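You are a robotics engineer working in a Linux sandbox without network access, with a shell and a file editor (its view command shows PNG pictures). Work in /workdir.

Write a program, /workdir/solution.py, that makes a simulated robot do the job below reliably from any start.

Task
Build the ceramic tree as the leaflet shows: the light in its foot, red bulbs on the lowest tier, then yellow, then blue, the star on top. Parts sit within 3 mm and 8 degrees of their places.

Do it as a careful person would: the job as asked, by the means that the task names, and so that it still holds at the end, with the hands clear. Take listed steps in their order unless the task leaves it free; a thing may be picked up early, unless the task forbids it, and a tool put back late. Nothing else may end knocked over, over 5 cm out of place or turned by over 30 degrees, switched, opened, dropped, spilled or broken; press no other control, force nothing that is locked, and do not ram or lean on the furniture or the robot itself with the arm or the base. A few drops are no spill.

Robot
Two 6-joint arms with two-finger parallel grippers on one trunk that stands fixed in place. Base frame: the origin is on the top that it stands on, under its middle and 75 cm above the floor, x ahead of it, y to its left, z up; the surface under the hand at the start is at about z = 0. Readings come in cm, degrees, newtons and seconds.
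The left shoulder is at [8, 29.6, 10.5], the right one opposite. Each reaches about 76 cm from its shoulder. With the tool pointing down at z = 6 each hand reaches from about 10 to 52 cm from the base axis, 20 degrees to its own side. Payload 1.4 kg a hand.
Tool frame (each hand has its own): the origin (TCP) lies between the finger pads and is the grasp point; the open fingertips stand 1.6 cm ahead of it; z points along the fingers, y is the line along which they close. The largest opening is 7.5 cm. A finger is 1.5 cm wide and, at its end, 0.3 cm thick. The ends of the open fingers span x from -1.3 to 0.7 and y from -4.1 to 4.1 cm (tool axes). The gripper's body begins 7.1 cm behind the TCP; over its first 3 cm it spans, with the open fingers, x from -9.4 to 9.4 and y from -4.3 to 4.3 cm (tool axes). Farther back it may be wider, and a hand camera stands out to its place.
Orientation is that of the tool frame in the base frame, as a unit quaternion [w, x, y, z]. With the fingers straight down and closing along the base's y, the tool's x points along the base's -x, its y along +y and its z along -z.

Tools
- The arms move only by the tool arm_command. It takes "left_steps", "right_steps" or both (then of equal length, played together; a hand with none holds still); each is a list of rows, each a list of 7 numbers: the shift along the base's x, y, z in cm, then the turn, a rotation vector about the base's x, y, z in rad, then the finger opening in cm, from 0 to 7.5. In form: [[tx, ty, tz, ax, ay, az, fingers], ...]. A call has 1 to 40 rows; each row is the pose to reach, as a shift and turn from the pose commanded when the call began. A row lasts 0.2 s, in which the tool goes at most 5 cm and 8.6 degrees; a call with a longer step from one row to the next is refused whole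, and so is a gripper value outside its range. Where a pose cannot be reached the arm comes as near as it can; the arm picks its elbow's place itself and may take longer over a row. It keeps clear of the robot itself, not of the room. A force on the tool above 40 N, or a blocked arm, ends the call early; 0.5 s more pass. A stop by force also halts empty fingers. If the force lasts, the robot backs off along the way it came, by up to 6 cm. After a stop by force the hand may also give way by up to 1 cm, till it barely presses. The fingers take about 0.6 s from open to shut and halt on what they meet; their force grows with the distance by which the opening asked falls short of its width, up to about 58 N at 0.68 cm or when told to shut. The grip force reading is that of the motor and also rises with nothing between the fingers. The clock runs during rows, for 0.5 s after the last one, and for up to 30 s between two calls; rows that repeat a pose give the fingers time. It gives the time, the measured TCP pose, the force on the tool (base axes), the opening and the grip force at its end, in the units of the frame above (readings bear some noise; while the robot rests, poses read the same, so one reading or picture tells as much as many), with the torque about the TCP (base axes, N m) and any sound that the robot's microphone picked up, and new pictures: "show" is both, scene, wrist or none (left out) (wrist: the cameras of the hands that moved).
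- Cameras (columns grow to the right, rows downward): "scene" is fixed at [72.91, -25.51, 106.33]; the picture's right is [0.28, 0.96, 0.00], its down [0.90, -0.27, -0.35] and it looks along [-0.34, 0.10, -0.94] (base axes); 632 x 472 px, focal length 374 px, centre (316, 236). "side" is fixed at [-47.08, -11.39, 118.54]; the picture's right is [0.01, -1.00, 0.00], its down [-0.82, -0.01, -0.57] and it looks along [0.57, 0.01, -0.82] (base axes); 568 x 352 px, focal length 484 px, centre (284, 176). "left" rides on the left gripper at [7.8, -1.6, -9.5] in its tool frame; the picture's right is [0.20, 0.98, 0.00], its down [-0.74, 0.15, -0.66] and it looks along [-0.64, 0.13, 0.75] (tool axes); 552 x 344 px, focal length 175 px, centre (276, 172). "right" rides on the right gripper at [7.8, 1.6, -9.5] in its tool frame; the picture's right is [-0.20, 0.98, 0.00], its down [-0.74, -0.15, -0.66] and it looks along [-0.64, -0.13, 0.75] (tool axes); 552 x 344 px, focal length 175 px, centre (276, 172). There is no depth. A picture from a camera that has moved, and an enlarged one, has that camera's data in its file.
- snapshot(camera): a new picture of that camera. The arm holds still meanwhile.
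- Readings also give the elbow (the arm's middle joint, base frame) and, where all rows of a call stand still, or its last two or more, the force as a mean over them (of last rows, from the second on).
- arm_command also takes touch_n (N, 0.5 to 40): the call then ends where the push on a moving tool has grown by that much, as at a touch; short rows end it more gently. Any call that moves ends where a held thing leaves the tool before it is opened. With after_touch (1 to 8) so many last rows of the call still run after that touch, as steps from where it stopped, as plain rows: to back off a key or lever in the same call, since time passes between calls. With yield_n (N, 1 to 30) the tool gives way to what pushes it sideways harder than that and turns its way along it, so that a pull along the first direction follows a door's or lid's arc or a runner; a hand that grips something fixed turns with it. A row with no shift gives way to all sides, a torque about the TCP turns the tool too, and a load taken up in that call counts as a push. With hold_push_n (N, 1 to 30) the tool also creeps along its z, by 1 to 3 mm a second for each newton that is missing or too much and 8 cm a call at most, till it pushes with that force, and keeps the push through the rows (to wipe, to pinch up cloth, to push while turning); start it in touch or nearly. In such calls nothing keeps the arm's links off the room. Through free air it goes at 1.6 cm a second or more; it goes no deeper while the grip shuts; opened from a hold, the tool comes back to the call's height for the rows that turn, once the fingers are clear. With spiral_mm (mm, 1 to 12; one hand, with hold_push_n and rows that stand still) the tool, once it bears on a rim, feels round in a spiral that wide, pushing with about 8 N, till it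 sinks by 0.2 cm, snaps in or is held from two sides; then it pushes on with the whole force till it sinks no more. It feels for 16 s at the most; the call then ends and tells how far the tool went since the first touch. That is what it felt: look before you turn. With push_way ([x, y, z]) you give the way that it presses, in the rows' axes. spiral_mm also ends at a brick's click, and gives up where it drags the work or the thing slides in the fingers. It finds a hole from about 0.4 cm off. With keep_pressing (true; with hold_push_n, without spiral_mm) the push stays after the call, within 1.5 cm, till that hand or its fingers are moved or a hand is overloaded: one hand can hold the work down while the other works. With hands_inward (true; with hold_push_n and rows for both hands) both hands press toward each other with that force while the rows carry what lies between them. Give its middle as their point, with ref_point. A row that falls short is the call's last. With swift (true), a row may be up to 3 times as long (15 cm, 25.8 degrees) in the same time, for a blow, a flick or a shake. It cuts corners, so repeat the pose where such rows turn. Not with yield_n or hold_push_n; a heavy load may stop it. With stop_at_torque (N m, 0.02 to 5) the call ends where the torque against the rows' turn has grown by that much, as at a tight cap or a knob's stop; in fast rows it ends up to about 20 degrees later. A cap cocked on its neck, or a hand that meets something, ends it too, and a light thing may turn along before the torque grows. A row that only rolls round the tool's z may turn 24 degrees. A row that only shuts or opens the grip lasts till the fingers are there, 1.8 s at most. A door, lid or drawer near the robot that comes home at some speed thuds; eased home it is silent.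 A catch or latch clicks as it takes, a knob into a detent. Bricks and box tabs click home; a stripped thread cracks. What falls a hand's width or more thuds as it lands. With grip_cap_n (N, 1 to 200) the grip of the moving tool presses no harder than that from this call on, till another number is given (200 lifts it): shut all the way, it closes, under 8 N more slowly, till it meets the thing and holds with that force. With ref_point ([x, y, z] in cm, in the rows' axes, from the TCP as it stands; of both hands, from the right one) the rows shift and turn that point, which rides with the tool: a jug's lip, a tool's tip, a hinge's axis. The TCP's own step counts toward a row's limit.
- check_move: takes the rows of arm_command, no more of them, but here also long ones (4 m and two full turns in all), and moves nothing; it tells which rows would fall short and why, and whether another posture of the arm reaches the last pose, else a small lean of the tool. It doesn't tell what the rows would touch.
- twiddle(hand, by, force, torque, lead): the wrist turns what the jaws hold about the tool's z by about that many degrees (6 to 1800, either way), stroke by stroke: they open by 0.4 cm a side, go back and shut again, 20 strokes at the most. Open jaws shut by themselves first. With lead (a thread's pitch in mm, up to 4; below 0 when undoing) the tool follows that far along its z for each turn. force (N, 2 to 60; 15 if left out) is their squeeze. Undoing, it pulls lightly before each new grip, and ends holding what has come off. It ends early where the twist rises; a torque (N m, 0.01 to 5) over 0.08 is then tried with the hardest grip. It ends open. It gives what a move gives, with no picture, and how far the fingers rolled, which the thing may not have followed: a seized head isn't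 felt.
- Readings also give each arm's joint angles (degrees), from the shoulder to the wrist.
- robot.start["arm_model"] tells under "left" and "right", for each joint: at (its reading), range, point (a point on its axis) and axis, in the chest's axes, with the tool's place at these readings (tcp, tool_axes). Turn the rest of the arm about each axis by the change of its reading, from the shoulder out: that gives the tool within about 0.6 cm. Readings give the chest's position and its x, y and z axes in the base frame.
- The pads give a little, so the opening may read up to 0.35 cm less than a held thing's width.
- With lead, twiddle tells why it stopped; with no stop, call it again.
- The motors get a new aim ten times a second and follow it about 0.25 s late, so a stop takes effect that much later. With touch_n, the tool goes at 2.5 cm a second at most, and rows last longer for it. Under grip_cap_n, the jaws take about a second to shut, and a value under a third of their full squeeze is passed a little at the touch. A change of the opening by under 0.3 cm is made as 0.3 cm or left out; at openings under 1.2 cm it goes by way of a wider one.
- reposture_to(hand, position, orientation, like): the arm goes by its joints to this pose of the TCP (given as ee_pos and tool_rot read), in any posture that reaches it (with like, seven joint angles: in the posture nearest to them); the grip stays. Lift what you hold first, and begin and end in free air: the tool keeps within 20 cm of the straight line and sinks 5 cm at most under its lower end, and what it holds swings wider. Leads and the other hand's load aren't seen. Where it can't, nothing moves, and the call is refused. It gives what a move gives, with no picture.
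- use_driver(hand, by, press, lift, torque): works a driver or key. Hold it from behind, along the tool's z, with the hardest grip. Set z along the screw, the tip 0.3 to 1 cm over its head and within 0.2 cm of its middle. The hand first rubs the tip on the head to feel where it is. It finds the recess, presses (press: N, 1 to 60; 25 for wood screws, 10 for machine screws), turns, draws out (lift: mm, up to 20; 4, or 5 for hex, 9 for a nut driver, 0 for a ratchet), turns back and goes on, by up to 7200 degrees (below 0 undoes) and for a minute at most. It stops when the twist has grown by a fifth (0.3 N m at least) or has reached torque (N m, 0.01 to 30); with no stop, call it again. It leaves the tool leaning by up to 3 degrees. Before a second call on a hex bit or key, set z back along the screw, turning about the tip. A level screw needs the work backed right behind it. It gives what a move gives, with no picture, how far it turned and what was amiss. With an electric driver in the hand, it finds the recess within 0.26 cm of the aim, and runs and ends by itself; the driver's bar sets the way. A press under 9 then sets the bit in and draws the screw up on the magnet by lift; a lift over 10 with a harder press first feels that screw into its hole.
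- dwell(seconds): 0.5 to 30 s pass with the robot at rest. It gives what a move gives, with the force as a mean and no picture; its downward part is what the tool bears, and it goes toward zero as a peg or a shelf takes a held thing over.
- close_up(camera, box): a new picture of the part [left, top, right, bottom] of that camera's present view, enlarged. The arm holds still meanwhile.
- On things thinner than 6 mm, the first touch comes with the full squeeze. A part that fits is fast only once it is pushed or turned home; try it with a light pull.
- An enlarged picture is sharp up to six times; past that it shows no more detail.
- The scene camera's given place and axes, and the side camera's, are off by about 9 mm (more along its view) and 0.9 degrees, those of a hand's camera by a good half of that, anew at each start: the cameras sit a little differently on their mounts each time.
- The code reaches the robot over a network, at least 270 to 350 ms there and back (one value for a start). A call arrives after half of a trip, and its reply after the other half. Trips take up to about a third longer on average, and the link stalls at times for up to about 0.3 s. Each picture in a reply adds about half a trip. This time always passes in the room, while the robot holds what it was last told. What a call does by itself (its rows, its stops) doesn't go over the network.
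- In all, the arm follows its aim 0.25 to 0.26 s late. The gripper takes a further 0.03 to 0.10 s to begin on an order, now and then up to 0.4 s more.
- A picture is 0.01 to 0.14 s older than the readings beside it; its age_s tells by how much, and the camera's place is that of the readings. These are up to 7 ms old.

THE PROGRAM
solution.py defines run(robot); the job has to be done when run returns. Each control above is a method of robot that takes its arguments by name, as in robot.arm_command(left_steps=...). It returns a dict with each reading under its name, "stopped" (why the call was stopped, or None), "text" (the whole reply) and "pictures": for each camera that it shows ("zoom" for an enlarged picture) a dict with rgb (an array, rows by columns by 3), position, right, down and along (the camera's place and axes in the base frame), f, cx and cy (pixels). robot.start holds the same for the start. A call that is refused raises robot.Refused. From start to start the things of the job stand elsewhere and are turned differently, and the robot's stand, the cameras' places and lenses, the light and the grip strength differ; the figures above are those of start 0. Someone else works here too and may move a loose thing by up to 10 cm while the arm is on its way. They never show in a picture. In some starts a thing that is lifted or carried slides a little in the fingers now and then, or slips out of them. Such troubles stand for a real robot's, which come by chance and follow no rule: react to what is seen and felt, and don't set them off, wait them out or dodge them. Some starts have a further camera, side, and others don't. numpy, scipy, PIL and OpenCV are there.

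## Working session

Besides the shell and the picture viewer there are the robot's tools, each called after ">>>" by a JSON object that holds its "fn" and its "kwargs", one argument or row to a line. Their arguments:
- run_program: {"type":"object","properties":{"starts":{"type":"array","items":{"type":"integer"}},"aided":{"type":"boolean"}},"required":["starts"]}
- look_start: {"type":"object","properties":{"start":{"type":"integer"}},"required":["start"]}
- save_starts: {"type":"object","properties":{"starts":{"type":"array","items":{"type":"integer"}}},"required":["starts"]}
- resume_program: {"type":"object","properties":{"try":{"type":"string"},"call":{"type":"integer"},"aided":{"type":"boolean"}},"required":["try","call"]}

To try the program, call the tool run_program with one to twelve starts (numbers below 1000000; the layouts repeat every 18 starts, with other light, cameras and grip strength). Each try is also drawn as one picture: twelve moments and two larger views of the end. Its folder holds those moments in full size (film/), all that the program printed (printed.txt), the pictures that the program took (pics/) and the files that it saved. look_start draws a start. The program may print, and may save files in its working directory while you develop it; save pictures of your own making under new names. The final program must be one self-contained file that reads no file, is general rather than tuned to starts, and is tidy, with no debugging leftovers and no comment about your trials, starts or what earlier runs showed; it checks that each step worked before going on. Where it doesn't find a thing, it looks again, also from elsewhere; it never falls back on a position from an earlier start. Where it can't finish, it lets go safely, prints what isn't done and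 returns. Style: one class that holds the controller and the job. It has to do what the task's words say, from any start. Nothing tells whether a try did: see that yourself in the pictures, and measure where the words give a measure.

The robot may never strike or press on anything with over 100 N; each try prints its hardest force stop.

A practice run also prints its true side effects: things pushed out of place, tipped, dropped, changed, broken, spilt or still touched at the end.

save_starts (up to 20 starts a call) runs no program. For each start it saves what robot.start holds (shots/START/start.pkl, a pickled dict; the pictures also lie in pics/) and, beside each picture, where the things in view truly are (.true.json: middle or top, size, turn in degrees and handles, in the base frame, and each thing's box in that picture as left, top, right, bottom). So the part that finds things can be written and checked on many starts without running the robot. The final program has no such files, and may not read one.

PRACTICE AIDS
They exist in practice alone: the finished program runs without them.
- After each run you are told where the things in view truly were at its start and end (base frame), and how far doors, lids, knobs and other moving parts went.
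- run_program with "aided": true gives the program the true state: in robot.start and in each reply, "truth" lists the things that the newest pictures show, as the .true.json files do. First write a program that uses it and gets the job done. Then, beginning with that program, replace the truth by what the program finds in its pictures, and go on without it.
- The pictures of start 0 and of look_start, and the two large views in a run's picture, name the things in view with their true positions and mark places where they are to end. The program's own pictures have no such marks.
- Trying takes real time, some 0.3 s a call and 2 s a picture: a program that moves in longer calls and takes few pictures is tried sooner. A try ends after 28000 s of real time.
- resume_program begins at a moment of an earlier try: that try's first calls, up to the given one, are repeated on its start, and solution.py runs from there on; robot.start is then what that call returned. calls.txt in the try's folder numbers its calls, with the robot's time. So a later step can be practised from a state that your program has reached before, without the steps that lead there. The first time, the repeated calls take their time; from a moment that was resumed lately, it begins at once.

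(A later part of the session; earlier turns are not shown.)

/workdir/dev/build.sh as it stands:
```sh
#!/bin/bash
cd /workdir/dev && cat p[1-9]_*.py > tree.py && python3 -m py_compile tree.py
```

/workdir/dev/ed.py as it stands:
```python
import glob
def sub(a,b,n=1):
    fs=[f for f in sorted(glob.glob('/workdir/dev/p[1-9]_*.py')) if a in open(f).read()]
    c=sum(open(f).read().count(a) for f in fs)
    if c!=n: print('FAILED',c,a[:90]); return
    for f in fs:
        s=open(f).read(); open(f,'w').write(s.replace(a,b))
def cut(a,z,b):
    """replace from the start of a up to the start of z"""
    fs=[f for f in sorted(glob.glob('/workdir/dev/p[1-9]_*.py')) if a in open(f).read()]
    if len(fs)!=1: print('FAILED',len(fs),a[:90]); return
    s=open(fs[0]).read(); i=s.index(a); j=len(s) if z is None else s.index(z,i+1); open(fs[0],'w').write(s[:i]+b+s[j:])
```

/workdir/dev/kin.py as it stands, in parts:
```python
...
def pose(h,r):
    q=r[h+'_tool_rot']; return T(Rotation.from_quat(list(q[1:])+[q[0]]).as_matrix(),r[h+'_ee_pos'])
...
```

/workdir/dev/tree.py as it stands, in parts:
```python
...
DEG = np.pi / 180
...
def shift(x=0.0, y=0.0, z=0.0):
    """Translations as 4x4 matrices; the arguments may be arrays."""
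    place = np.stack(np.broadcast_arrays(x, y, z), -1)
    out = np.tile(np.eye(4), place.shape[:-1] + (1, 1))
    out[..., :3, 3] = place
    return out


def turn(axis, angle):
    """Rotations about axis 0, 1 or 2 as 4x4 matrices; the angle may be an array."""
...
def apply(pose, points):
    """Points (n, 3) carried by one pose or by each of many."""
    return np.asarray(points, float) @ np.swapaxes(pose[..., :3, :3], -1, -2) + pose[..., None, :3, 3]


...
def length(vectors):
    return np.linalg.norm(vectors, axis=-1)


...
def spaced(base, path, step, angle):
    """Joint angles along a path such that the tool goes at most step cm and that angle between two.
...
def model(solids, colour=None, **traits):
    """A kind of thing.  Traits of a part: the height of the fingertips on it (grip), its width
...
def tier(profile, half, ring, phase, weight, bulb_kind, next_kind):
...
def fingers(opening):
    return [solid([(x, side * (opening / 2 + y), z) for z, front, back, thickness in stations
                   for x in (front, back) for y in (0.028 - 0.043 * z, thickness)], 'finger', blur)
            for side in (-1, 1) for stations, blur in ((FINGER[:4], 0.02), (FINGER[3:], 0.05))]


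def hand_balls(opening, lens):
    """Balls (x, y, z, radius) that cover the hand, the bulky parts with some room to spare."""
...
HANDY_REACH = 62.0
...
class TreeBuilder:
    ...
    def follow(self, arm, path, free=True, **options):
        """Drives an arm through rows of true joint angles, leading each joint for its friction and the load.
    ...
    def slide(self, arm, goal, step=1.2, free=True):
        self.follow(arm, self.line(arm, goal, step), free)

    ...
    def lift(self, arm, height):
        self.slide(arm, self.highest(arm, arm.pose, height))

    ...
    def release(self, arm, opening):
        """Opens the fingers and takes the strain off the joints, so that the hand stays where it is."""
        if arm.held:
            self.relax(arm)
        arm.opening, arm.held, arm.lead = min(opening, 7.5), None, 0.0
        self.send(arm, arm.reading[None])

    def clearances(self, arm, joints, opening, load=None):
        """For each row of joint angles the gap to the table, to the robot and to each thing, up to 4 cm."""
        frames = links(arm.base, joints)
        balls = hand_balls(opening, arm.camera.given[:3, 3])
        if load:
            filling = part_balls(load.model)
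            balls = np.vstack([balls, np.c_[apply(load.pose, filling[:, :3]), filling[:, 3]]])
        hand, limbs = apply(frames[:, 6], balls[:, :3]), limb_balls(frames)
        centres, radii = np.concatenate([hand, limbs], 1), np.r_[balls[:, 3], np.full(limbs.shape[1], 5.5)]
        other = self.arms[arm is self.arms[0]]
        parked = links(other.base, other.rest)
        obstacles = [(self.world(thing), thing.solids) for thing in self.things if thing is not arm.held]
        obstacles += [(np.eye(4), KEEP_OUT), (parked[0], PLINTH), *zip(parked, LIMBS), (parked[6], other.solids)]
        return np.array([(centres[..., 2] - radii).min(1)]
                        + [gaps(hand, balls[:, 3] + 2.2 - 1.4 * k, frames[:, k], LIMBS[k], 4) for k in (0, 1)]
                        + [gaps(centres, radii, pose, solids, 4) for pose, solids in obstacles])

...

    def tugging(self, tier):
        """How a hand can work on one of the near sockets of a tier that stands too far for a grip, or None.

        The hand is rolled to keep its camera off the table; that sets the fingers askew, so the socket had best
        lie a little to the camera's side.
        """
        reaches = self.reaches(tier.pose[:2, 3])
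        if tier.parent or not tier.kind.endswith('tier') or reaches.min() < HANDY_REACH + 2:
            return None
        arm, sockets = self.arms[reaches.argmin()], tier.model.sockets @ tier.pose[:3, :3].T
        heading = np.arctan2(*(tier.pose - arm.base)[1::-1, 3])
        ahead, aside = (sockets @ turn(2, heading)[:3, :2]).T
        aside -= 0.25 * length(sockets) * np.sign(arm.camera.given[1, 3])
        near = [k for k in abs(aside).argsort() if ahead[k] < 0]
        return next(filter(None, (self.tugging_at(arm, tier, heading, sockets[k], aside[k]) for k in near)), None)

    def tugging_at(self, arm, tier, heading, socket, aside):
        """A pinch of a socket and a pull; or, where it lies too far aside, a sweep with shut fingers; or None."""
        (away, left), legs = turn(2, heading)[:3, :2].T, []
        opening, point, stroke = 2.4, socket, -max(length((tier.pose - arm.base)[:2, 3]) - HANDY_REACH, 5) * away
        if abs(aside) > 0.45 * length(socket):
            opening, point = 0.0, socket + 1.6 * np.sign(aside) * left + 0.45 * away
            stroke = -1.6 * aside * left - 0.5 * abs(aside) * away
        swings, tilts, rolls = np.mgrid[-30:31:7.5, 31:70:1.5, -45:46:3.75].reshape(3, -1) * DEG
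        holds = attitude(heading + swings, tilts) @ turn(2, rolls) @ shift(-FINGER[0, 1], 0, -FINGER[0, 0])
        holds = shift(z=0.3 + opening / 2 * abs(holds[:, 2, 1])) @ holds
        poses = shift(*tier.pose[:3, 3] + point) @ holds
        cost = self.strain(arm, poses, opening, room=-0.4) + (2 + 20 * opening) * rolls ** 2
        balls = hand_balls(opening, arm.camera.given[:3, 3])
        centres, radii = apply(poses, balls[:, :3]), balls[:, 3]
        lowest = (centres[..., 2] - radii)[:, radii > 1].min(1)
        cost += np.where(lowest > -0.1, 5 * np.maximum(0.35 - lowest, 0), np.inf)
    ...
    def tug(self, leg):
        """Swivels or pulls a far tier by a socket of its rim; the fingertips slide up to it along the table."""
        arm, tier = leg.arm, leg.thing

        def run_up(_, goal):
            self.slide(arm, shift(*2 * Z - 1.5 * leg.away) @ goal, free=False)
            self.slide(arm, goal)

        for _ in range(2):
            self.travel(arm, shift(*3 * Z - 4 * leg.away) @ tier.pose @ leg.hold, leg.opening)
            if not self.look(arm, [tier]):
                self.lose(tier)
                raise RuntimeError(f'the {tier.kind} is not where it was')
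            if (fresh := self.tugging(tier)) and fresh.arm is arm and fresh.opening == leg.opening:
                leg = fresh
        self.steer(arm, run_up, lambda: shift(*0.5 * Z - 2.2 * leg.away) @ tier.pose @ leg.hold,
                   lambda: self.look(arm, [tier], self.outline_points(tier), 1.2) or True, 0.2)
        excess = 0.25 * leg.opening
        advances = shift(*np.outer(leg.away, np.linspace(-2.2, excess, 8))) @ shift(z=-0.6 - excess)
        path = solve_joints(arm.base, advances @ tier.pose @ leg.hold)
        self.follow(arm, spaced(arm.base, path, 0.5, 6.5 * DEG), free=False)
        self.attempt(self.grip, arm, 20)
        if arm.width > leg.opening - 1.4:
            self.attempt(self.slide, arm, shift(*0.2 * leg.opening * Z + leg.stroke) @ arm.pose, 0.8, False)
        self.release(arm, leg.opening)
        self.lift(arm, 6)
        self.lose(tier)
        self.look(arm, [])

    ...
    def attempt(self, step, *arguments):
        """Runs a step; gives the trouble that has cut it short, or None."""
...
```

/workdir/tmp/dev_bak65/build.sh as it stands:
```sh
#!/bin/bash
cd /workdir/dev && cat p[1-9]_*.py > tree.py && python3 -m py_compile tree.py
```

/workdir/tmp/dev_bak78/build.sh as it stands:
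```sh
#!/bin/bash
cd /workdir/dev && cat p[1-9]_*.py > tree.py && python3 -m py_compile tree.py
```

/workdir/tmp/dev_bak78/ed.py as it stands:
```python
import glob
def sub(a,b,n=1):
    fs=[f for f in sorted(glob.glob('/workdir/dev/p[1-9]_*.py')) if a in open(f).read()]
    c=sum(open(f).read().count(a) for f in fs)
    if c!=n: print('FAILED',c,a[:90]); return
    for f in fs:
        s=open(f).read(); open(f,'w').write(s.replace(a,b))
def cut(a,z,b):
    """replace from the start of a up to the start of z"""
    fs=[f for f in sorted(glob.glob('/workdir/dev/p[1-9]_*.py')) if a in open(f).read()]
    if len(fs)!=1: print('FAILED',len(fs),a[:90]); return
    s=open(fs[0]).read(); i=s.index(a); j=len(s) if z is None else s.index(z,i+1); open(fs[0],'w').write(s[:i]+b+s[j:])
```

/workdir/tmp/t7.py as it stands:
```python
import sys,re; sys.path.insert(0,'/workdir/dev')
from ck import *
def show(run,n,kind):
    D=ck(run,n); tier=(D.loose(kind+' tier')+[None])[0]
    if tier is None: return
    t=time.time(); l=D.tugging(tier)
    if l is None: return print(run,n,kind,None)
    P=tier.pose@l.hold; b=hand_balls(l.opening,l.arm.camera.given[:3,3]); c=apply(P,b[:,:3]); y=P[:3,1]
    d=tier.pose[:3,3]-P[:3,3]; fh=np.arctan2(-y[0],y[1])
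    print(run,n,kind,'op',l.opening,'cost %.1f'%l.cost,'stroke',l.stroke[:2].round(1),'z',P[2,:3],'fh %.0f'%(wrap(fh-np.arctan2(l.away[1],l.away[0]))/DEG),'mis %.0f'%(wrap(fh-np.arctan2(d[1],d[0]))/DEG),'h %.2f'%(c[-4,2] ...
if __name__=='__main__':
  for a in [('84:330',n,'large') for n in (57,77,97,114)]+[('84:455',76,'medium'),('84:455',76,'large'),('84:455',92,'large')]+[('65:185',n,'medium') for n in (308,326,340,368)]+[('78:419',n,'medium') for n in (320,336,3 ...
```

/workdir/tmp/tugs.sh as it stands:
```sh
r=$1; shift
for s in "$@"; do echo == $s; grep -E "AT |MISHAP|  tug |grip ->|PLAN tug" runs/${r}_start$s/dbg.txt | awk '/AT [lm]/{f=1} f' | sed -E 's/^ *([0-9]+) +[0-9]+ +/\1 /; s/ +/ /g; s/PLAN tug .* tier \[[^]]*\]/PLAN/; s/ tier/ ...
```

>>> {"fn": "run_program", "kwargs": {
  "starts": [330,348,455,473]
}}

```text
start 330: the program ran to its end; ended at 297 s after 158 calls; force stops 2, the hardest at 40 N; side effects: none; picture: runs/085_start330/film.png
truly, at the start (base frame, cm): tree foot middle [53.1, -1.0, 2.8], turned -3.0 degrees; battery light middle [59.9, -12.9, 1.3], turned 119.0 degrees; large tree tier middle [80.0, -9.6, 3.0], turned 14.0 degrees; red peg bulb middle [9.3, -7.4, 1.9], turned 73.0 degrees; red peg bulb middle [31.3, 12.0, 1.9], turned -124.0 degrees; red peg bulb middle [9.8, 15.5, 1.9], turned 26.0 degrees; red peg bulb middle [25.8, 24.5, 1.9], turned -60.0 degrees; medium tree tier middle [69.1, 13.0, 2.8], turned -8.0 degrees; yellow peg bulb middle [31.9, 18.4, 1.9], turned -119.0 degrees; yellow peg bulb middle [65.6, -0.6, 1.9], turned -155.0 degrees; yellow peg bulb middle [29.1, -5.8, 1.9], turned 104.0 degrees; yellow peg bulb middle [16.1, 13.2, 1.9], turned -24.0 degrees; small tree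 tier middle [28.8, -12.8, 2.6], turned 92.0 degrees; blue peg bulb middle [49.6, -15.5, 1.9], turned -127.0 degrees; blue peg bulb middle [58.2, 8.9, 1.9], turned 84.0 degrees; blue peg bulb middle [26.3, 16.9, 1.9], turned -166.0 degrees
truly, at the end (base frame, cm): tree foot middle [40.8, -19.9, 2.8], turned 91.0 degrees; battery light middle [59.9, -12.9, 1.3], turned 119.0 degrees; large tree tier middle [85.5, -11.6, 3.0], turned 13.0 degrees; red peg bulb middle [9.3, -7.4, 1.9], turned 73.0 degrees; red peg bulb middle [31.3, 12.0, 1.9], turned -124.0 degrees; red peg bulb middle [9.8, 15.5, 1.9], turned 26.0 degrees; red peg bulb middle [25.8, 24.5, 1.9], turned -60.0 degrees; medium tree tier middle [69.1, 13.0, 2.8], turned -8.0 degrees; yellow peg bulb middle [31.9, 18.4, 1.9], turned -119.0 degrees; yellow peg bulb middle [65.6, -0.6, 1.9], turned -155.0 degrees; yellow peg bulb middle [29.1, -5.8, 1.9], turned 104.0 degrees; yellow peg bulb middle [16.1, 13.2, 1.9], turned -24.0 degrees; small tree tier middle [28.8, -12.8, 2.6], turned 92.0 degrees; blue peg bulb middle [49.6, -15.5, 1.9], turned -127.0 degrees; blue peg bulb middle [58.2, 8.9, 1.9], turned 84.0 degrees; blue peg bulb middle [26.3, 16.9, 1.9], turned -166.0 degrees

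start 348: the program ran to its end; ended at 312 s after 164 calls; force stops 2, the hardest at 40 N; side effects: none; picture: runs/085_start348/film.png
truly, at the start (base frame, cm): tree foot middle [53.1, -1.0, 2.8], turned -3.0 degrees; battery light middle [59.9, -12.9, 1.3], turned 119.0 degrees; large tree tier middle [80.0, -9.6, 3.0], turned 14.0 degrees; red peg bulb middle [9.3, -7.4, 1.9], turned 73.0 degrees; red peg bulb middle [31.3, 12.0, 1.9], turned -124.0 degrees; red peg bulb middle [9.8, 15.5, 1.9], turned 26.0 degrees; red peg bulb middle [25.8, 24.5, 1.9], turned -60.0 degrees; medium tree tier middle [69.1, 13.0, 2.8], turned -8.0 degrees; yellow peg bulb middle [31.9, 18.4, 1.9], turned -119.0 degrees; yellow peg bulb middle [65.6, -0.6, 1.9], turned -155.0 degrees; yellow peg bulb middle [29.1, -5.8, 1.9], turned 104.0 degrees; yellow peg bulb middle [16.1, 13.2, 1.9], turned -24.0 degrees; small tree tier middle [28.8, -12.8, 2.6], turned 92.0 degrees; blue peg bulb middle [49.6, -15.5, 1.9], turned -127.0 degrees; blue peg bulb middle [58.2, 8.9, 1.9], turned 84.0 degrees; blue peg bulb middle [26.3, 16.9, 1.9], turned -166.0 degrees
truly, at the end (base frame, cm): tree foot middle [40.9, -19.9, 2.8], turned 91.0 degrees; battery light middle [59.9, -12.9, 1.3], turned 119.0 degrees; large tree tier middle [85.5, -11.8, 3.0], turned 14.0 degrees; red peg bulb middle [9.3, -7.4, 1.9], turned 73.0 degrees; red peg bulb middle [31.3, 12.0, 1.9], turned -124.0 degrees; red peg bulb middle [9.8, 15.5, 1.9], turned 26.0 degrees; red peg bulb middle [25.8, 24.5, 1.9], turned -60.0 degrees; medium tree tier middle [69.1, 13.0, 2.8], turned -8.0 degrees; yellow peg bulb middle [31.9, 18.4, 1.9], turned -119.0 degrees; yellow peg bulb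 middle [65.6, -0.6, 1.9], turned -155.0 degrees; yellow peg bulb middle [29.1, -5.8, 1.9], turned 104.0 degrees; yellow peg bulb middle [16.1, 13.2, 1.9], turned -24.0 degrees; small tree tier middle [28.8, -12.8, 2.6], turned 92.0 degrees; blue peg bulb middle [49.6, -15.5, 1.9], turned -127.0 degrees; blue peg bulb middle [58.2, 8.9, 1.9], turned 84.0 degrees; blue peg bulb middle [26.3, 16.9, 1.9], turned -166.0 degrees

start 455: the program ran to its end; ended at 522 s after 254 calls; force stops 0; side effects: none; picture: runs/085_start455/film.png
truly, at the start (base frame, cm): tree foot middle [58.1, 7.3, 2.8], turned 82.0 degrees; battery light middle [42.7, -18.7, 1.3], turned 138.0 degrees; large tree tier middle [79.3, -15.6, 3.0], turned 14.0 degrees; red peg bulb middle [32.8, -13.8, 1.9], turned -128.0 degrees; red peg bulb middle [21.4, -7.9, 1.9], turned -111.0 degrees; red peg bulb middle [30.2, -9.0, 1.9], turned 7.0 degrees; red peg bulb middle [42.6, 9.6, 1.9], turned 137.0 degrees; medium tree tier middle [80.2, 11.1, 2.8], turned 131.0 degrees; yellow peg bulb middle [32.6, 11.5, 1.9], turned -29.0 degrees; yellow peg bulb middle [49.5, -14.4, 1.9], turned 44.0 degrees; yellow peg bulb middle [53.0, -3.2, 1.9], turned 25.0 degrees; yellow peg bulb middle [47.0, -3.3, 1.9], turned -171.0 degrees; small tree tier middle [24.9, 22.0, 2.6], turned -92.0 degrees; blue peg bulb middle [56.7, 17.7, 1.9], turned -151.0 degrees; blue peg bulb middle [58.1, -15.0, 1.9], turned -67.0 degrees; blue peg bulb middle [14.1, 4.4, 1.9], turned -134.0 degrees
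truly, at the end (base frame, cm): tree foot middle [32.1, -23.9, 2.8], turned 1.0 degrees; battery light middle [42.7, -18.7, 1.3], turned 138.0 degrees; large tree tier middle [70.3, -18.1, 3.0], turned 47.0 degrees; red peg bulb middle [32.8, -13.8, 1.9], turned -128.0 degrees; red peg bulb middle [21.4, -7.9, 1.9], turned -111.0 degrees; red peg bulb middle [30.2, -9.0, 1.9], turned 7.0 degrees; red peg bulb middle [42.6, 9.6, 1.9], turned 137.0 degrees; medium tree tier middle [69.2, 11.5, 2.8], turned 169.0 degrees; yellow peg bulb middle [32.6, 11.5, 1.9], turned -29.0 degrees; yellow peg bulb middle [49.5, -14.4, 1.9], turned 44.0 degrees; yellow peg bulb middle [53.0, -3.2, 1.9], turned 25.0 degrees; yellow peg bulb middle [47.0, -3.3, 1.9], turned -171.0 degrees; small tree tier middle [24.9, 22.0, 2.6], turned -92.0 degrees; blue peg bulb middle [56.7, 17.7, 1.9], turned -151.0 degrees; blue peg bulb middle [58.1, -15.0, 1.9], turned -67.0 degrees; blue peg bulb middle [14.1, 4.4, 1.9], turned -134.0 degrees

start 473: the program ran to its end; ended at 489 s after 238 calls; force stops 1, the hardest at 40 N; side effects: none; picture: runs/085_start473/film.png
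truly, at the start (base frame, cm): tree foot middle [58.1, 7.3, 2.8], turned 82.0 degrees; battery light middle [42.7, -18.7, 1.3], turned 138.0 degrees; large tree tier middle [79.3, -15.6, 3.0], turned 14.0 degrees; red peg bulb middle [32.8, -13.8, 1.9], turned -128.0 degrees; red peg bulb middle [21.4, -7.9, 1.9], turned -111.0 degrees; red peg bulb middle [30.2, -9.0, 1.9], turned 7.0 degrees; red peg bulb middle [42.6, 9.6, 1.9], turned 137.0 degrees; medium tree tier middle [80.2, 11.1, 2.8], turned 131.0 degrees; yellow peg bulb middle [32.6, 11.5, 1.9], turned -29.0 degrees; yellow peg bulb middle [49.5, -14.4, 1.9], turned 44.0 degrees; yellow peg bulb middle [53.0, -3.2, 1.9], turned 25.0 degrees; yellow peg bulb middle [47.0, -3.3, 1.9], turned -171.0 degrees; small tree tier middle [24.9, 22.0, 2.6], turned -92.0 degrees; blue peg bulb middle [56.7, 17.7, 1.9], turned -151.0 degrees; blue peg bulb middle [58.1, -15.0, 1.9], turned -67.0 degrees; blue peg bulb middle [14.1, 4.4, 1.9], turned -134.0 degrees
truly, at the end (base frame, cm): tree foot middle [32.7, -24.1, 2.8], turned 0.0 degrees; battery light middle [42.7, -18.7, 1.3], turned 138.0 degrees; large tree tier middle [85.8, -19.6, 3.0], turned 8.0 degrees; red peg bulb middle [32.8, -13.8, 1.9], turned -128.0 degrees; red peg bulb middle [21.4, -7.9, 1.9], turned -111.0 degrees; red peg bulb middle [30.2, -9.0, 1.9], turned 7.0 degrees; red peg bulb middle [42.6, 9.6, 1.9], turned 137.0 degrees; medium tree tier middle [69.5, 11.6, 2.8], turned 173.0 degrees; yellow peg bulb middle [32.6, 11.5, 1.9], turned -29.0 degrees; yellow peg bulb middle [49.5, -14.4, 1.9], turned 44.0 degrees; yellow peg bulb middle [53.0, -3.2, 1.9], turned 25.0 degrees; yellow peg bulb middle [47.0, -3.3, 1.9], turned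 -171.0 degrees; small tree tier middle [24.9, 22.0, 2.6], turned -92.0 degrees; blue peg bulb middle [56.7, 17.7, 1.9], turned -151.0 degrees; blue peg bulb middle [58.1, -15.0, 1.9], turned -67.0 degrees; blue peg bulb middle [14.1, 4.4, 1.9], turned -134.0 degrees
```

```bash
cd /workdir; bash tmp/tugs.sh 085 330 348 455 473; grep -h "TEXT" runs/085_start{330,348,455,473}/dbg.txt | cut -c1-130
```

```text
== 330
63 AT medium [68.25 13.1 0. ] reach 63.8 yaw 82 False
63 AT large [79.22 -9.53 -0.01] reach 75.4 yaw 13 True|PLAN 0.0 [-0.14 -5.87 -0. ] cost -8.4| miss [-0.01 0.26 0.51]|grip -> 0.0 10.9
79 AT large [ 81.11 -11.42 0. ] reach 76.7 yaw 23 True|PLAN 2.4 [-5.71 -1.45 -0. ] cost 22.0| miss [0.57 0.34 1.43]|MISHAP grip RuntimeError the right arm was stopped: stopped in row 1 (right hand): the 
99 AT large [ 82.73 -11.57 -0. ] reach 78.3 yaw 20 True|PLAN 2.4 [-6.32 -1.55 -0. ] cost 29.8|MISHAP tug RuntimeError the right arm was stopped: stopped in row 17 (right hand): the
114 AT large [ 82.71 -11.52 -0. ] reach 78.3 yaw 20 True|PLAN 2.4 [-6.32 -1.55 -0. ] cost 29.8|MISHAP tug RuntimeError the large is not where it was
120 AT large [ 83.12 -11.57 -0. ] reach 78.7 yaw 19 True|PLAN 2.4 [-6.47 -1.58 -0. ] cost 32.5| miss [0.23 0.15 1.23]|MISHAP grip RuntimeError the right arm was stopped: stopped in row 1 (right hand): the
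139 AT large [ 83.82 -11.54 -0. ] reach 79.3 yaw 17 True|PLAN 2.4 [-6.74 -1.63 -0. ] cost 40.6| miss [ 0.32 -0.07 1.24]|grip -> 0.0 22.9
158 AT large [ 84.75 -11.61 -0. ] reach 80.2 yaw 13 False
== 348
57 AT medium [68.3 13.12 0.01] reach 64.0 yaw 82 False
57 AT large [79.22 -9.56 -0.01] reach 75.5 yaw 13 True|PLAN 0.0 [-0.17 -5.84 -0. ] cost -8.3| miss [-0.07 0.22 0.54]|grip -> 0.05 0.0
78 AT large [ 80.98 -11.52 0. ] reach 76.7 yaw 23 True|PLAN 2.4 [-5.71 -1.42 -0. ] cost 21.1|MISHAP tug RuntimeError the right arm was stopped: stopped in row 18 (right hand): the 
90 AT large [ 80.96 -11.51 0. ] reach 76.7 yaw 23 True|PLAN 2.4 [-5.7 -1.42 -0. ] cost 20.8| miss [0.27 0. 1.17]|MISHAP grip RuntimeError the right arm was stopped: stopped in row 1 (right hand): the
110 AT large [ 82.65 -11.67 0. ] reach 78.3 yaw 20 True|PLAN 2.4 [-6.33 -1.52 -0. ] cost 30.5|MISHAP tug RuntimeError the right arm was stopped: stopped in row 23 (right hand): the
122 AT large [ 82.64 -11.68 0. ] reach 78.3 yaw 20 True|PLAN 2.4 [-6.32 -1.52 -0. ] cost 30.2|MISHAP tug RuntimeError the large is not where it was
128 AT large [ 82.94 -11.68 0. ] reach 78.6 yaw 19 True|PLAN 2.4 [-6.44 -1.54 -0. ] cost 32.1| miss [0.26 0.04 1.13]|grip -> 0.0 44.4
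149 AT large [ 83.85 -11.81 0. ] reach 79.4 yaw 16 True|PLAN 2.4 [-6.78 -1.59 -0. ] cost 40.6| miss [ 0.54 -0.02 1.23]|grip -> 0.0 22.2|MISHAP tug RuntimeError a pose is out of the right arm's reach|MISHAP recover RuntimeError a p
== 455
74 AT medium [80.45 11.26 0. ] reach 76.8 yaw 41 True|PLAN 0.0 [-4.2 -6.8 -0. ] cost -9.0| miss [0.1 0.02 0.56]|grip -> 0.0 42.6
91 AT medium [80.89 9.3 -0. ] reach 77.7 yaw 59 True|PLAN 0.0 [-2.76 -4.23 -0. ] cost -10.0| miss [0.21 0. 0.55]|grip -> 0.0 42.5
110 AT medium [80.85 8.27 -0. ] reach 78.0 yaw 72 True|PLAN 2.4 [-7.65 2.26 -0. ] cost 13.6| miss [ 0.34 -0.3 1.28]|grip -> 1.72 16.7
132 AT medium [74.67 9.83 0. ] reach 71.6 yaw 73 True|PLAN 2.4 [-7.35 2.19 -0. ] cost -5.7| miss [ 0.29 -0.24 1.4 ]|grip -> 1.56 15.8
147 AT medium [69.48 11.66 0. ] reach 66.1 yaw 79 False
147 AT large [ 79.44 -15.59 -0. ] reach 73.8 yaw 13 True|PLAN 2.4 [-4.62 -0.93 -0. ] cost 8.8| miss [0.37 0.48 1.41]|MISHAP grip RuntimeError the right arm was stopped: stopped in row 1 (right hand): the
169 AT large [ 81.12 -16.04 -0. ] reach 75.2 yaw 5 True|PLAN 0.0 [-0.72 -6.3 -0. ] cost -8.2| miss [0.06 0.32 0.58]|grip -> 0.0 0.0
183 AT large [ 82.8 -18.64 0. ] reach 76.5 yaw 18 True|PLAN 2.4 [-10.03 -1.53 -0. ] cost 9.0| miss [0.16 0.37 1.12]|grip -> 0.0 42.6|MISHAP tug RuntimeError a pose is out of the right arm's reach|MISHAP recover RuntimeError a pose
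197 AT large [ 82.8 -18.48 0. ] reach 76.5 yaw 18 True|PLAN 2.4 [-8.61 -1.33 -0. ] cost 9.6|MISHAP tug RuntimeError the large is not where it was
202 AT large [ 83.77 -18.96 0. ] reach 77.4 yaw 17 True|PLAN 2.4 [-10.67 -1.57 -0. ] cost 12.4| miss [0.22 0.2 1.12]|grip -> 2.08 15.7|MISHAP slide RuntimeError the right arm was stopped: stopped in row 12 (right hand): t
220 AT large [ 79.73 -18.56 0. ] reach 73.5 yaw 23 True|PLAN 2.4 [-6.8 -1.09 -0. ] cost -1.5| miss [0.14 0.32 1.03]|grip -> 1.84 16.3
238 AT large [ 75.29 -17.14 -0. ] reach 69.3 yaw 46 True|PLAN 2.4 [-7.22 -1.38 -0. ] cost -2.1| miss [ 0.32 -0.03 1.36]|grip -> 1.6 16.1
== 473
80 AT medium [79.87 11.39 -0. ] reach 76.6 yaw 41 True|PLAN 0.0 [-4.2 -6.79 -0. ] cost -10.1| miss [ 0.16 -0.16 0.53]|grip -> 0.0 42.6
97 AT medium [80.16 9.27 -0. ] reach 77.5 yaw 62 True|PLAN 0.0 [-2.48 -3.78 -0. ] cost -10.4| miss [ 0.12 -0.06 0.49]|grip -> 0.0 42.6
113 AT medium [80.14 8.35 -0. ] reach 77.7 yaw 73 True|PLAN 2.4 [-7.53 2.23 -0. ] cost 12.6| miss [ 0.39 -0.32 1.26]|grip -> 1.85 15.9
132 AT medium [74.07 9.49 -0. ] reach 71.6 yaw 71 True|PLAN 2.4 [-7.32 2.24 -0. ] cost -6.2| miss [ 0.46 -0.14 1.39]|grip -> 1.56 16.3
147 AT medium [69.18 11.96 0. ] reach 66.2 yaw 83 False
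147 AT large [ 78.89 -15.4 -0. ] reach 73.7 yaw 14 True|PLAN 2.4 [-4.6 -0.93 -0. ] cost 8.8| miss [0.2 0.48 1.16]|grip -> 1.73 16.0|MISHAP slide RuntimeError the right arm was stopped: stopped in row 4 (right hand): th
169 AT large [ 80.37 -15.99 -0. ] reach 74.9 yaw 7 True|PLAN 0.0 [-0.7 -6.05 -0. ] cost -8.9| miss [0.1 0.15 0.53]|grip -> 0.0 42.1
187 AT large [ 82.11 -18.27 0. ] reach 76.2 yaw 16 True|PLAN 2.4 [-9.8 -1.52 -0. ] cost 9.1| miss [0.21 0.37 1.12]|grip -> 0.0 42.2|MISHAP tug RuntimeError the right arm was stopped: stopped in row 2 (right hand): the |MISHAP reco
201 AT large [ 81.96 -18.14 0. ] reach 76.0 yaw 16 True|PLAN 2.4 [-8.3 -1.31 -0. ] cost 8.7|MISHAP tug RuntimeError the large is not where it was
207 AT large [ 83.21 -18.67 -0. ] reach 77.2 yaw 14 True|PLAN 2.4 [-10.5 -1.55 -0. ] cost 14.0| miss [0.47 0.35 1.44]|grip -> 0.01 0.1|MISHAP tug RuntimeError a pose is out of the right arm's reach|MISHAP recover RuntimeError a po
221 AT large [ 83.19 -18.67 0. ] reach 77.1 yaw 14 True|PLAN 2.4 [-10.49 -1.55 -0. ] cost 13.8|MISHAP tug RuntimeError the large is not where it was
227 AT large [ 84.05 -19.1 -0. ] reach 77.9 yaw 12 True|PLAN 2.4 [-11.04 -1.55 -0. ] cost 18.6| miss [0.23 0.23 1.19]|grip -> 0.0 42.1|MISHAP tug RuntimeError a pose is out of the right arm's reach|MISHAP recover RuntimeError a po
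  92   178    TEXT stopped in row 1 (right hand): the held thing left the tool; the commanded pose is now the measured one
 113   220    TEXT stopped in row 17 (right hand): the force on the tool passed its limit at 40 N (the readings are from after the
 131   262    TEXT stopped in row 1 (right hand): the force on the tool passed its limit at 40 N (the readings are from after the 
  89   181    TEXT stopped in row 18 (right hand): the force on the tool passed its limit at 40 N (the readings are from after the
 103   209    TEXT stopped in row 1 (right hand): the held thing left the tool; the commanded pose is now the measured one
 121   252    TEXT stopped in row 23 (right hand): the force on the tool passed its limit at 40 N (the readings are from after the
 160   395    TEXT stopped in row 1 (right hand): the held thing left the tool; the commanded pose is now the measured one
 217   576    TEXT stopped in row 12 (right hand): the held thing left the tool; the commanded pose is now the measured one
 162   424    TEXT stopped in row 4 (right hand): the held thing left the tool; the commanded pose is now the measured one
 201   534    TEXT stopped in row 2 (right hand): the force on the tool passed its limit at 40 N (the readings are from after the 
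```

```bash
cd /workdir/dev; export OMP_NUM_THREADS=1; python3 - <<'E'
from ed import *
cut('    def tugging(self, tier):','        swings, tilts, rolls','''    def tugging(self, tier):
        """How a hand can work on the nearest socket of a tier that stands too far for a grip, or None.

        It pinches the socket and pulls; one that lies too far aside is first swept round with shut fingers.
        The hand is rolled to keep its camera off the table.  That sets the fingers askew, so the socket had
        best lie a little to the camera's side.
        """
        reaches = self.reaches(tier.pose[:2, 3])
        if tier.parent or not tier.kind.endswith('tier') or reaches.min() < HANDY_REACH + 2:
            return None
        arm, legs = self.arms[reaches.argmin()], []
        heading, lens = np.arctan2(*(tier.pose - arm.base)[1::-1, 3]), arm.camera.given[:3, 3]
        away, left = turn(2, heading)[:3, :2].T
        socket = min(tier.model.sockets @ tier.pose[:3, :3].T, key=lambda socket: socket @ away)
        opening, point, stroke = 2.4, socket, -max(reaches.min() - HANDY_REACH, 5) * away
        if abs(aside := socket @ left - 0.15 * length(socket) * np.sign(lens[1])) > 0.3 * length(socket):
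            opening, point = 0.0, socket + 1.6 * np.sign(aside) * left + 0.45 * away
            stroke = -1.6 * aside * left - 0.5 * abs(aside) * away
''')
sub("""        balls = hand_balls(opening, arm.camera.given[:3, 3])
        centres, radii = apply(poses""","""        balls = hand_balls(opening, lens)
        centres, radii = apply(poses""")
E
bash build.sh; cd ..; python3 tmp/t7.py | head -4; grep -n "MISHAP\|pic right" runs/085_start455/dbg.txt | awk -F: '$1>205 && $1<245' | cut -c1-200
```

```text
84:330 57 large op 0.0 cost -9.1 stroke [-4.9  7.5] z [-0.63  0.55 -0.55] fh -41 mis -91 h 1.11 g 0.98 el 39
84:455 76 medium op 0.0 cost -9.2 stroke [-3.7 -6. ] z [-0.62 -0.62 -0.48] fh 56 mis 99 h 0.56 g 0.92 el 34
84:455 76 large op 0.0 cost -10.7 stroke [-0.7 -6.4] z [-0.56 -0.56 -0.62] fh 47 mis 98 h 0.46 g 1.00 el 43
65:185 308 medium op 0.0 cost -10.1 stroke [-3.7 -6. ] z [-0.62 -0.62 -0.48] fh 48 mis 93 h 0.52 g 0.93 el 41
208: 183   457   pic right f174 large:0.66/1 0.1s +large[ 82.8 -18.6   0. ]
212: 185   462   pic right f174 large:0.69/2 0.0s
214: 187   467   pic right f174 large:0.66/1 0.0s
217: 190   473   pic right f513 !large:0.44/7 !large:0.46/3 !large:0.44/7 0.2s
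220: 193   478   pic right f527 !large:0.41/5 !large:0.41/3 !large:0.41/5 0.2s
224: 197   499 MISHAP tug RuntimeError a pose is out of the right arm's reach
225: 197   499 MISHAP recover RuntimeError a pose is out of the right arm's reach
230: 199   505   pic right f174 !large:0.10/0 !large:0.09/0 !large:0.10/0 !tip:0.31/0 0.2s
231: 199   505 MISHAP tug RuntimeError the large tier is not where it was
234: 200   506   pic right f174  0.0s
240: 204   523   pic right f174 large:0.64/1 0.0s
242: 206   527   pic right f174 large:0.66/1 0.0s
```

```bash
cd /workdir/dev; export OMP_NUM_THREADS=1; python3 - <<'E'
from ed import *
sub("""        self.follow(arm, spaced(arm.base, path, 0.5, 6.5 * DEG), free=False)
""","""        self.attempt(self.follow, arm, spaced(arm.base, path, 0.5, 6.5 * DEG), False)
""")
sub("""        self.release(arm, leg.opening)
        self.lift(arm, 6)
""","""        self.release(arm, leg.opening)
        self.slide(arm, shift(*5.5 * Z - 2 * leg.away) @ arm.pose)
""")
E
bash build.sh; cd ..; sed -i 's/  tug |/  attempt |/; s/s\/tug \\\[/s\/attempt \\[/' tmp/tugs.sh; cat tmp/tugs.sh | cut -c1-330; grep -n "def tug(" -A26 dev/tree.py | tail -12
```

```text
r=$1; shift
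for s in "$@"; do echo == $s; grep -E "AT |MISHAP|  attempt |grip ->|PLAN tug" runs/${r}_start$s/dbg.txt | awk '/AT [lm]/{f=1} f' | sed -E 's/^ *([0-9]+) +[0-9]+ +/\1 /; s/ +/ /g; s/PLAN tug .* tier \[[^]]*\]/PLAN/; s/ tier//; s/ F \[.*//; s/attempt \[[^]]*\]//' | cut -c1-90 | paste -sd'|' | sed 's/|\([0-9]* AT\)/\n\1/g' | sed -
1787-        self.steer(arm, run_up, lambda: shift(*0.5 * Z - 2.2 * leg.away) @ tier.pose @ leg.hold,
1788-                   lambda: self.look(arm, [tier], self.outline_points(tier), 1.2) or True, 0.2)
1789-        excess = 0.25 * leg.opening
1790-        advances = shift(*np.outer(leg.away, np.linspace(-2.2, excess, 8))) @ shift(z=-0.6 - excess)
1791-        path = solve_joints(arm.base, advances @ tier.pose @ leg.hold)
1792-        self.attempt(self.follow, arm, spaced(arm.base, path, 0.5, 6.5 * DEG), False)
1793-        self.attempt(self.grip, arm, 20)
1794-        if arm.width > leg.opening - 1.4:
1795-            self.attempt(self.slide, arm, shift(*0.2 * leg.opening * Z + leg.stroke) @ arm.pose, 0.8, False)
1796-        self.release(arm, leg.opening)
1797-        self.slide(arm, shift(*5.5 * Z - 2 * leg.away) @ arm.pose)
1798-        self.lose(tier)
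```

>>> {"fn": "run_program", "kwargs": {
  "starts": [330,348,455,473]
}}

```text
start 330: the program ran to its end; ended at 378 s after 182 calls; force stops 0; side effects: none; picture: runs/086_start330/film.png
truly, at the start (base frame, cm): tree foot middle [53.1, -1.0, 2.8], turned -3.0 degrees; battery light middle [59.9, -12.9, 1.3], turned 119.0 degrees; large tree tier middle [80.0, -9.6, 3.0], turned 14.0 degrees; red peg bulb middle [9.3, -7.4, 1.9], turned 73.0 degrees; red peg bulb middle [31.3, 12.0, 1.9], turned -124.0 degrees; red peg bulb middle [9.8, 15.5, 1.9], turned 26.0 degrees; red peg bulb middle [25.8, 24.5, 1.9], turned -60.0 degrees; medium tree tier middle [69.1, 13.0, 2.8], turned -8.0 degrees; yellow peg bulb middle [31.9, 18.4, 1.9], turned -119.0 degrees; yellow peg bulb middle [65.6, -0.6, 1.9], turned -155.0 degrees; yellow peg bulb middle [29.1, -5.8, 1.9], turned 104.0 degrees; yellow peg bulb middle [16.1, 13.2, 1.9], turned -24.0 degrees; small tree tier middle [28.8, -12.8, 2.6], turned 92.0 degrees; blue peg bulb middle [49.6, -15.5, 1.9], turned -127.0 degrees; blue peg bulb middle [58.2, 8.9, 1.9], turned 84.0 degrees; blue peg bulb middle [26.3, 16.9, 1.9], turned -166.0 degrees
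truly, at the end (base frame, cm): tree foot middle [41.0, -19.9, 2.8], turned 90.0 degrees; battery light middle [59.9, -12.9, 1.3], turned 119.0 degrees; large tree tier middle [73.8, -6.5, 3.0], turned -16.0 degrees; red peg bulb middle [9.3, -7.4, 1.9], turned 73.0 degrees; red peg bulb middle [31.3, 12.0, 1.9], turned -124.0 degrees; red peg bulb middle [9.8, 15.5, 1.9], turned 26.0 degrees; red peg bulb middle [25.8, 24.5, 1.9], turned -60.0 degrees; medium tree tier middle [69.1, 13.0, 2.8], turned -8.0 degrees; yellow peg bulb middle [31.9, 18.4, 1.9], turned -119.0 degrees; yellow peg bulb middle [65.6, -0.6, 1.9], turned -155.0 degrees; yellow peg bulb middle [29.1, -5.8, 1.9], turned 104.0 degrees; yellow peg bulb middle [16.1, 13.2, 1.9], turned -24.0 degrees; small tree tier middle [28.8, -12.8, 2.6], turned 92.0 degrees; blue peg bulb middle [49.0, -16.4, 0.6], turned 124.0 degrees; blue peg bulb middle [58.2, 8.9, 1.9], turned 84.0 degrees; blue peg bulb middle [26.3, 16.9, 1.9], turned -166.0 degrees

start 348: the program ran to its end; ended at 331 s after 165 calls; force stops 0; side effects: none; picture: runs/086_start348/film.png
truly, at the start (base frame, cm): tree foot middle [53.1, -1.0, 2.8], turned -3.0 degrees; battery light middle [59.9, -12.9, 1.3], turned 119.0 degrees; large tree tier middle [80.0, -9.6, 3.0], turned 14.0 degrees; red peg bulb middle [9.3, -7.4, 1.9], turned 73.0 degrees; red peg bulb middle [31.3, 12.0, 1.9], turned -124.0 degrees; red peg bulb middle [9.8, 15.5, 1.9], turned 26.0 degrees; red peg bulb middle [25.8, 24.5, 1.9], turned -60.0 degrees; medium tree tier middle [69.1, 13.0, 2.8], turned -8.0 degrees; yellow peg bulb middle [31.9, 18.4, 1.9], turned -119.0 degrees; yellow peg bulb middle [65.6, -0.6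, 1.9], turned -155.0 degrees; yellow peg bulb middle [29.1, -5.8, 1.9], turned 104.0 degrees; yellow peg bulb middle [16.1, 13.2, 1.9], turned -24.0 degrees; small tree tier middle [28.8, -12.8, 2.6], turned 92.0 degrees; blue peg bulb middle [49.6, -15.5, 1.9], turned -127.0 degrees; blue peg bulb middle [58.2, 8.9, 1.9], turned 84.0 degrees; blue peg bulb middle [26.3, 16.9, 1.9], turned -166.0 degrees
truly, at the end (base frame, cm): tree foot middle [41.0, -19.8, 2.8], turned 91.0 degrees; battery light middle [59.7, -13.1, 1.3], turned 121.0 degrees; large tree tier middle [71.6, -6.9, 3.0], turned -26.0 degrees; red peg bulb middle [9.3, -7.4, 1.9], turned 73.0 degrees; red peg bulb middle [31.3, 12.0, 1.9], turned -124.0 degrees; red peg bulb middle [9.8, 15.5, 1.9], turned 26.0 degrees; red peg bulb middle [25.8, 24.5, 1.9], turned -60.0 degrees; medium tree tier middle [69.1, 13.0, 2.8], turned -8.0 degrees; yellow peg bulb middle [31.9, 18.4, 1.9], turned -119.0 degrees; yellow peg bulb middle [65.6, -0.6, 1.9], turned -155.0 degrees; yellow peg bulb middle [29.1, -5.8, 1.9], turned 104.0 degrees; yellow peg bulb middle [16.1, 13.2, 1.9], turned -24.0 degrees; small tree tier middle [28.8, -12.8, 2.6], turned 92.0 degrees; blue peg bulb middle [49.6, -15.5, 1.9], turned -127.0 degrees; blue peg bulb middle [58.2, 8.9, 1.9], turned 84.0 degrees; blue peg bulb middle [26.3, 16.9, 1.9], turned -166.0 degrees

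start 455: the program ran to its end; ended at 261 s after 130 calls; force stops 0; side effects: none; picture: runs/086_start455/film.png
truly, at the start (base frame, cm): tree foot middle [58.1, 7.3, 2.8], turned 82.0 degrees; battery light middle [42.7, -18.7, 1.3], turned 138.0 degrees; large tree tier middle [79.3, -15.6, 3.0], turned 14.0 degrees; red peg bulb middle [32.8, -13.8, 1.9], turned -128.0 degrees; red peg bulb middle [21.4, -7.9, 1.9], turned -111.0 degrees; red peg bulb middle [30.2, -9.0, 1.9], turned 7.0 degrees; red peg bulb middle [42.6, 9.6, 1.9], turned 137.0 degrees; medium tree tier middle [80.2, 11.1, 2.8], turned 131.0 degrees; yellow peg bulb middle [32.6, 11.5, 1.9], turned -29.0 degrees; yellow peg bulb middle [49.5, -14.4, 1.9], turned 44.0 degrees; yellow peg bulb middle [53.0, -3.2, 1.9], turned 25.0 degrees; yellow peg bulb middle [47.0, -3.3, 1.9], turned -171.0 degrees; small tree tier middle [24.9, 22.0, 2.6], turned -92.0 degrees; blue peg bulb middle [56.7, 17.7, 1.9], turned -151.0 degrees; blue peg bulb middle [58.1, -15.0, 1.9], turned -67.0 degrees; blue peg bulb middle [14.1, 4.4, 1.9], turned -134.0 degrees
truly, at the end (base frame, cm): tree foot middle [65.3, 3.0, 2.8], turned 82.0 degrees; battery light middle [42.7, -18.7, 1.3], turned 138.0 degrees; large tree tier middle [69.7, -16.0, 3.0], turned 70.0 degrees; red peg bulb middle [32.8, -13.8, 1.9], turned -128.0 degrees; red peg bulb middle [21.4, -7.9, 1.9], turned -111.0 degrees; red peg bulb middle [30.2, -9.0, 1.9], turned 7.0 degrees; red peg bulb middle [42.6, 9.6, 1.9], turned 137.0 degrees; medium tree tier middle [80.2, 11.1, 2.8], turned 131.0 degrees; yellow peg bulb middle [32.6, 11.5, 1.9], turned -29.0 degrees; yellow peg bulb middle [49.5,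 -14.4, 1.9], turned 44.0 degrees; yellow peg bulb middle [53.0, -3.2, 1.9], turned 25.0 degrees; yellow peg bulb middle [47.0, -3.3, 1.9], turned -171.0 degrees; small tree tier middle [24.9, 22.0, 2.6], turned -92.0 degrees; blue peg bulb middle [56.7, 17.7, 1.9], turned -151.0 degrees; blue peg bulb middle [58.1, -15.0, 1.9], turned -67.0 degrees; blue peg bulb middle [14.1, 4.4, 1.9], turned -134.0 degrees

start 473: the program ran to its end; ended at 281 s after 133 calls; force stops 0; side effects: none; picture: runs/086_start473/film.png
truly, at the start (base frame, cm): tree foot middle [58.1, 7.3, 2.8], turned 82.0 degrees; battery light middle [42.7, -18.7, 1.3], turned 138.0 degrees; large tree tier middle [79.3, -15.6, 3.0], turned 14.0 degrees; red peg bulb middle [32.8, -13.8, 1.9], turned -128.0 degrees; red peg bulb middle [21.4, -7.9, 1.9], turned -111.0 degrees; red peg bulb middle [30.2, -9.0, 1.9], turned 7.0 degrees; red peg bulb middle [42.6, 9.6, 1.9], turned 137.0 degrees; medium tree tier middle [80.2, 11.1, 2.8], turned 131.0 degrees; yellow peg bulb middle [32.6, 11.5, 1.9], turned -29.0 degrees; yellow peg bulb middle [49.5, -14.4, 1.9], turned 44.0 degrees; yellow peg bulb middle [53.0, -3.2, 1.9], turned 25.0 degrees; yellow peg bulb middle [47.0, -3.3, 1.9], turned -171.0 degrees; small tree tier middle [24.9, 22.0, 2.6], turned -92.0 degrees; blue peg bulb middle [56.7, 17.7, 1.9], turned -151.0 degrees; blue peg bulb middle [58.1, -15.0, 1.9], turned -67.0 degrees; blue peg bulb middle [14.1, 4.4, 1.9], turned -134.0 degrees
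truly, at the end (base frame, cm): tree foot middle [58.1, 7.3, 2.8], turned 82.0 degrees; battery light middle [42.7, -18.7, 1.3], turned 138.0 degrees; large tree tier middle [69.4, -16.5, 3.0], turned 72.0 degrees; red peg bulb middle [32.8, -13.8, 1.9], turned -128.0 degrees; red peg bulb middle [21.4, -7.9, 1.9], turned -111.0 degrees; red peg bulb middle [30.2, -9.0, 1.9], turned 7.0 degrees; red peg bulb middle [42.6, 9.6, 1.9], turned 137.0 degrees; medium tree tier middle [80.2, 11.1, 2.8], turned 131.0 degrees; yellow peg bulb middle [32.6, 11.5, 1.9], turned -29.0 degrees; yellow peg bulb middle [49.5, -14.4, 1.9], turned 44.0 degrees; yellow peg bulb middle [53.0, -3.2, 1.9], turned 25.0 degrees; yellow peg bulb middle [47.0, -3.3, 1.9], turned -171.0 degrees; small tree tier middle [24.9, 22.0, 2.6], turned -92.0 degrees; blue peg bulb middle [56.7, 17.7, 1.9], turned -151.0 degrees; blue peg bulb middle [58.1, -15.0, 1.9], turned -67.0 degrees; blue peg bulb middle [14.1, 4.4, 1.9], turned -134.0 degrees
```

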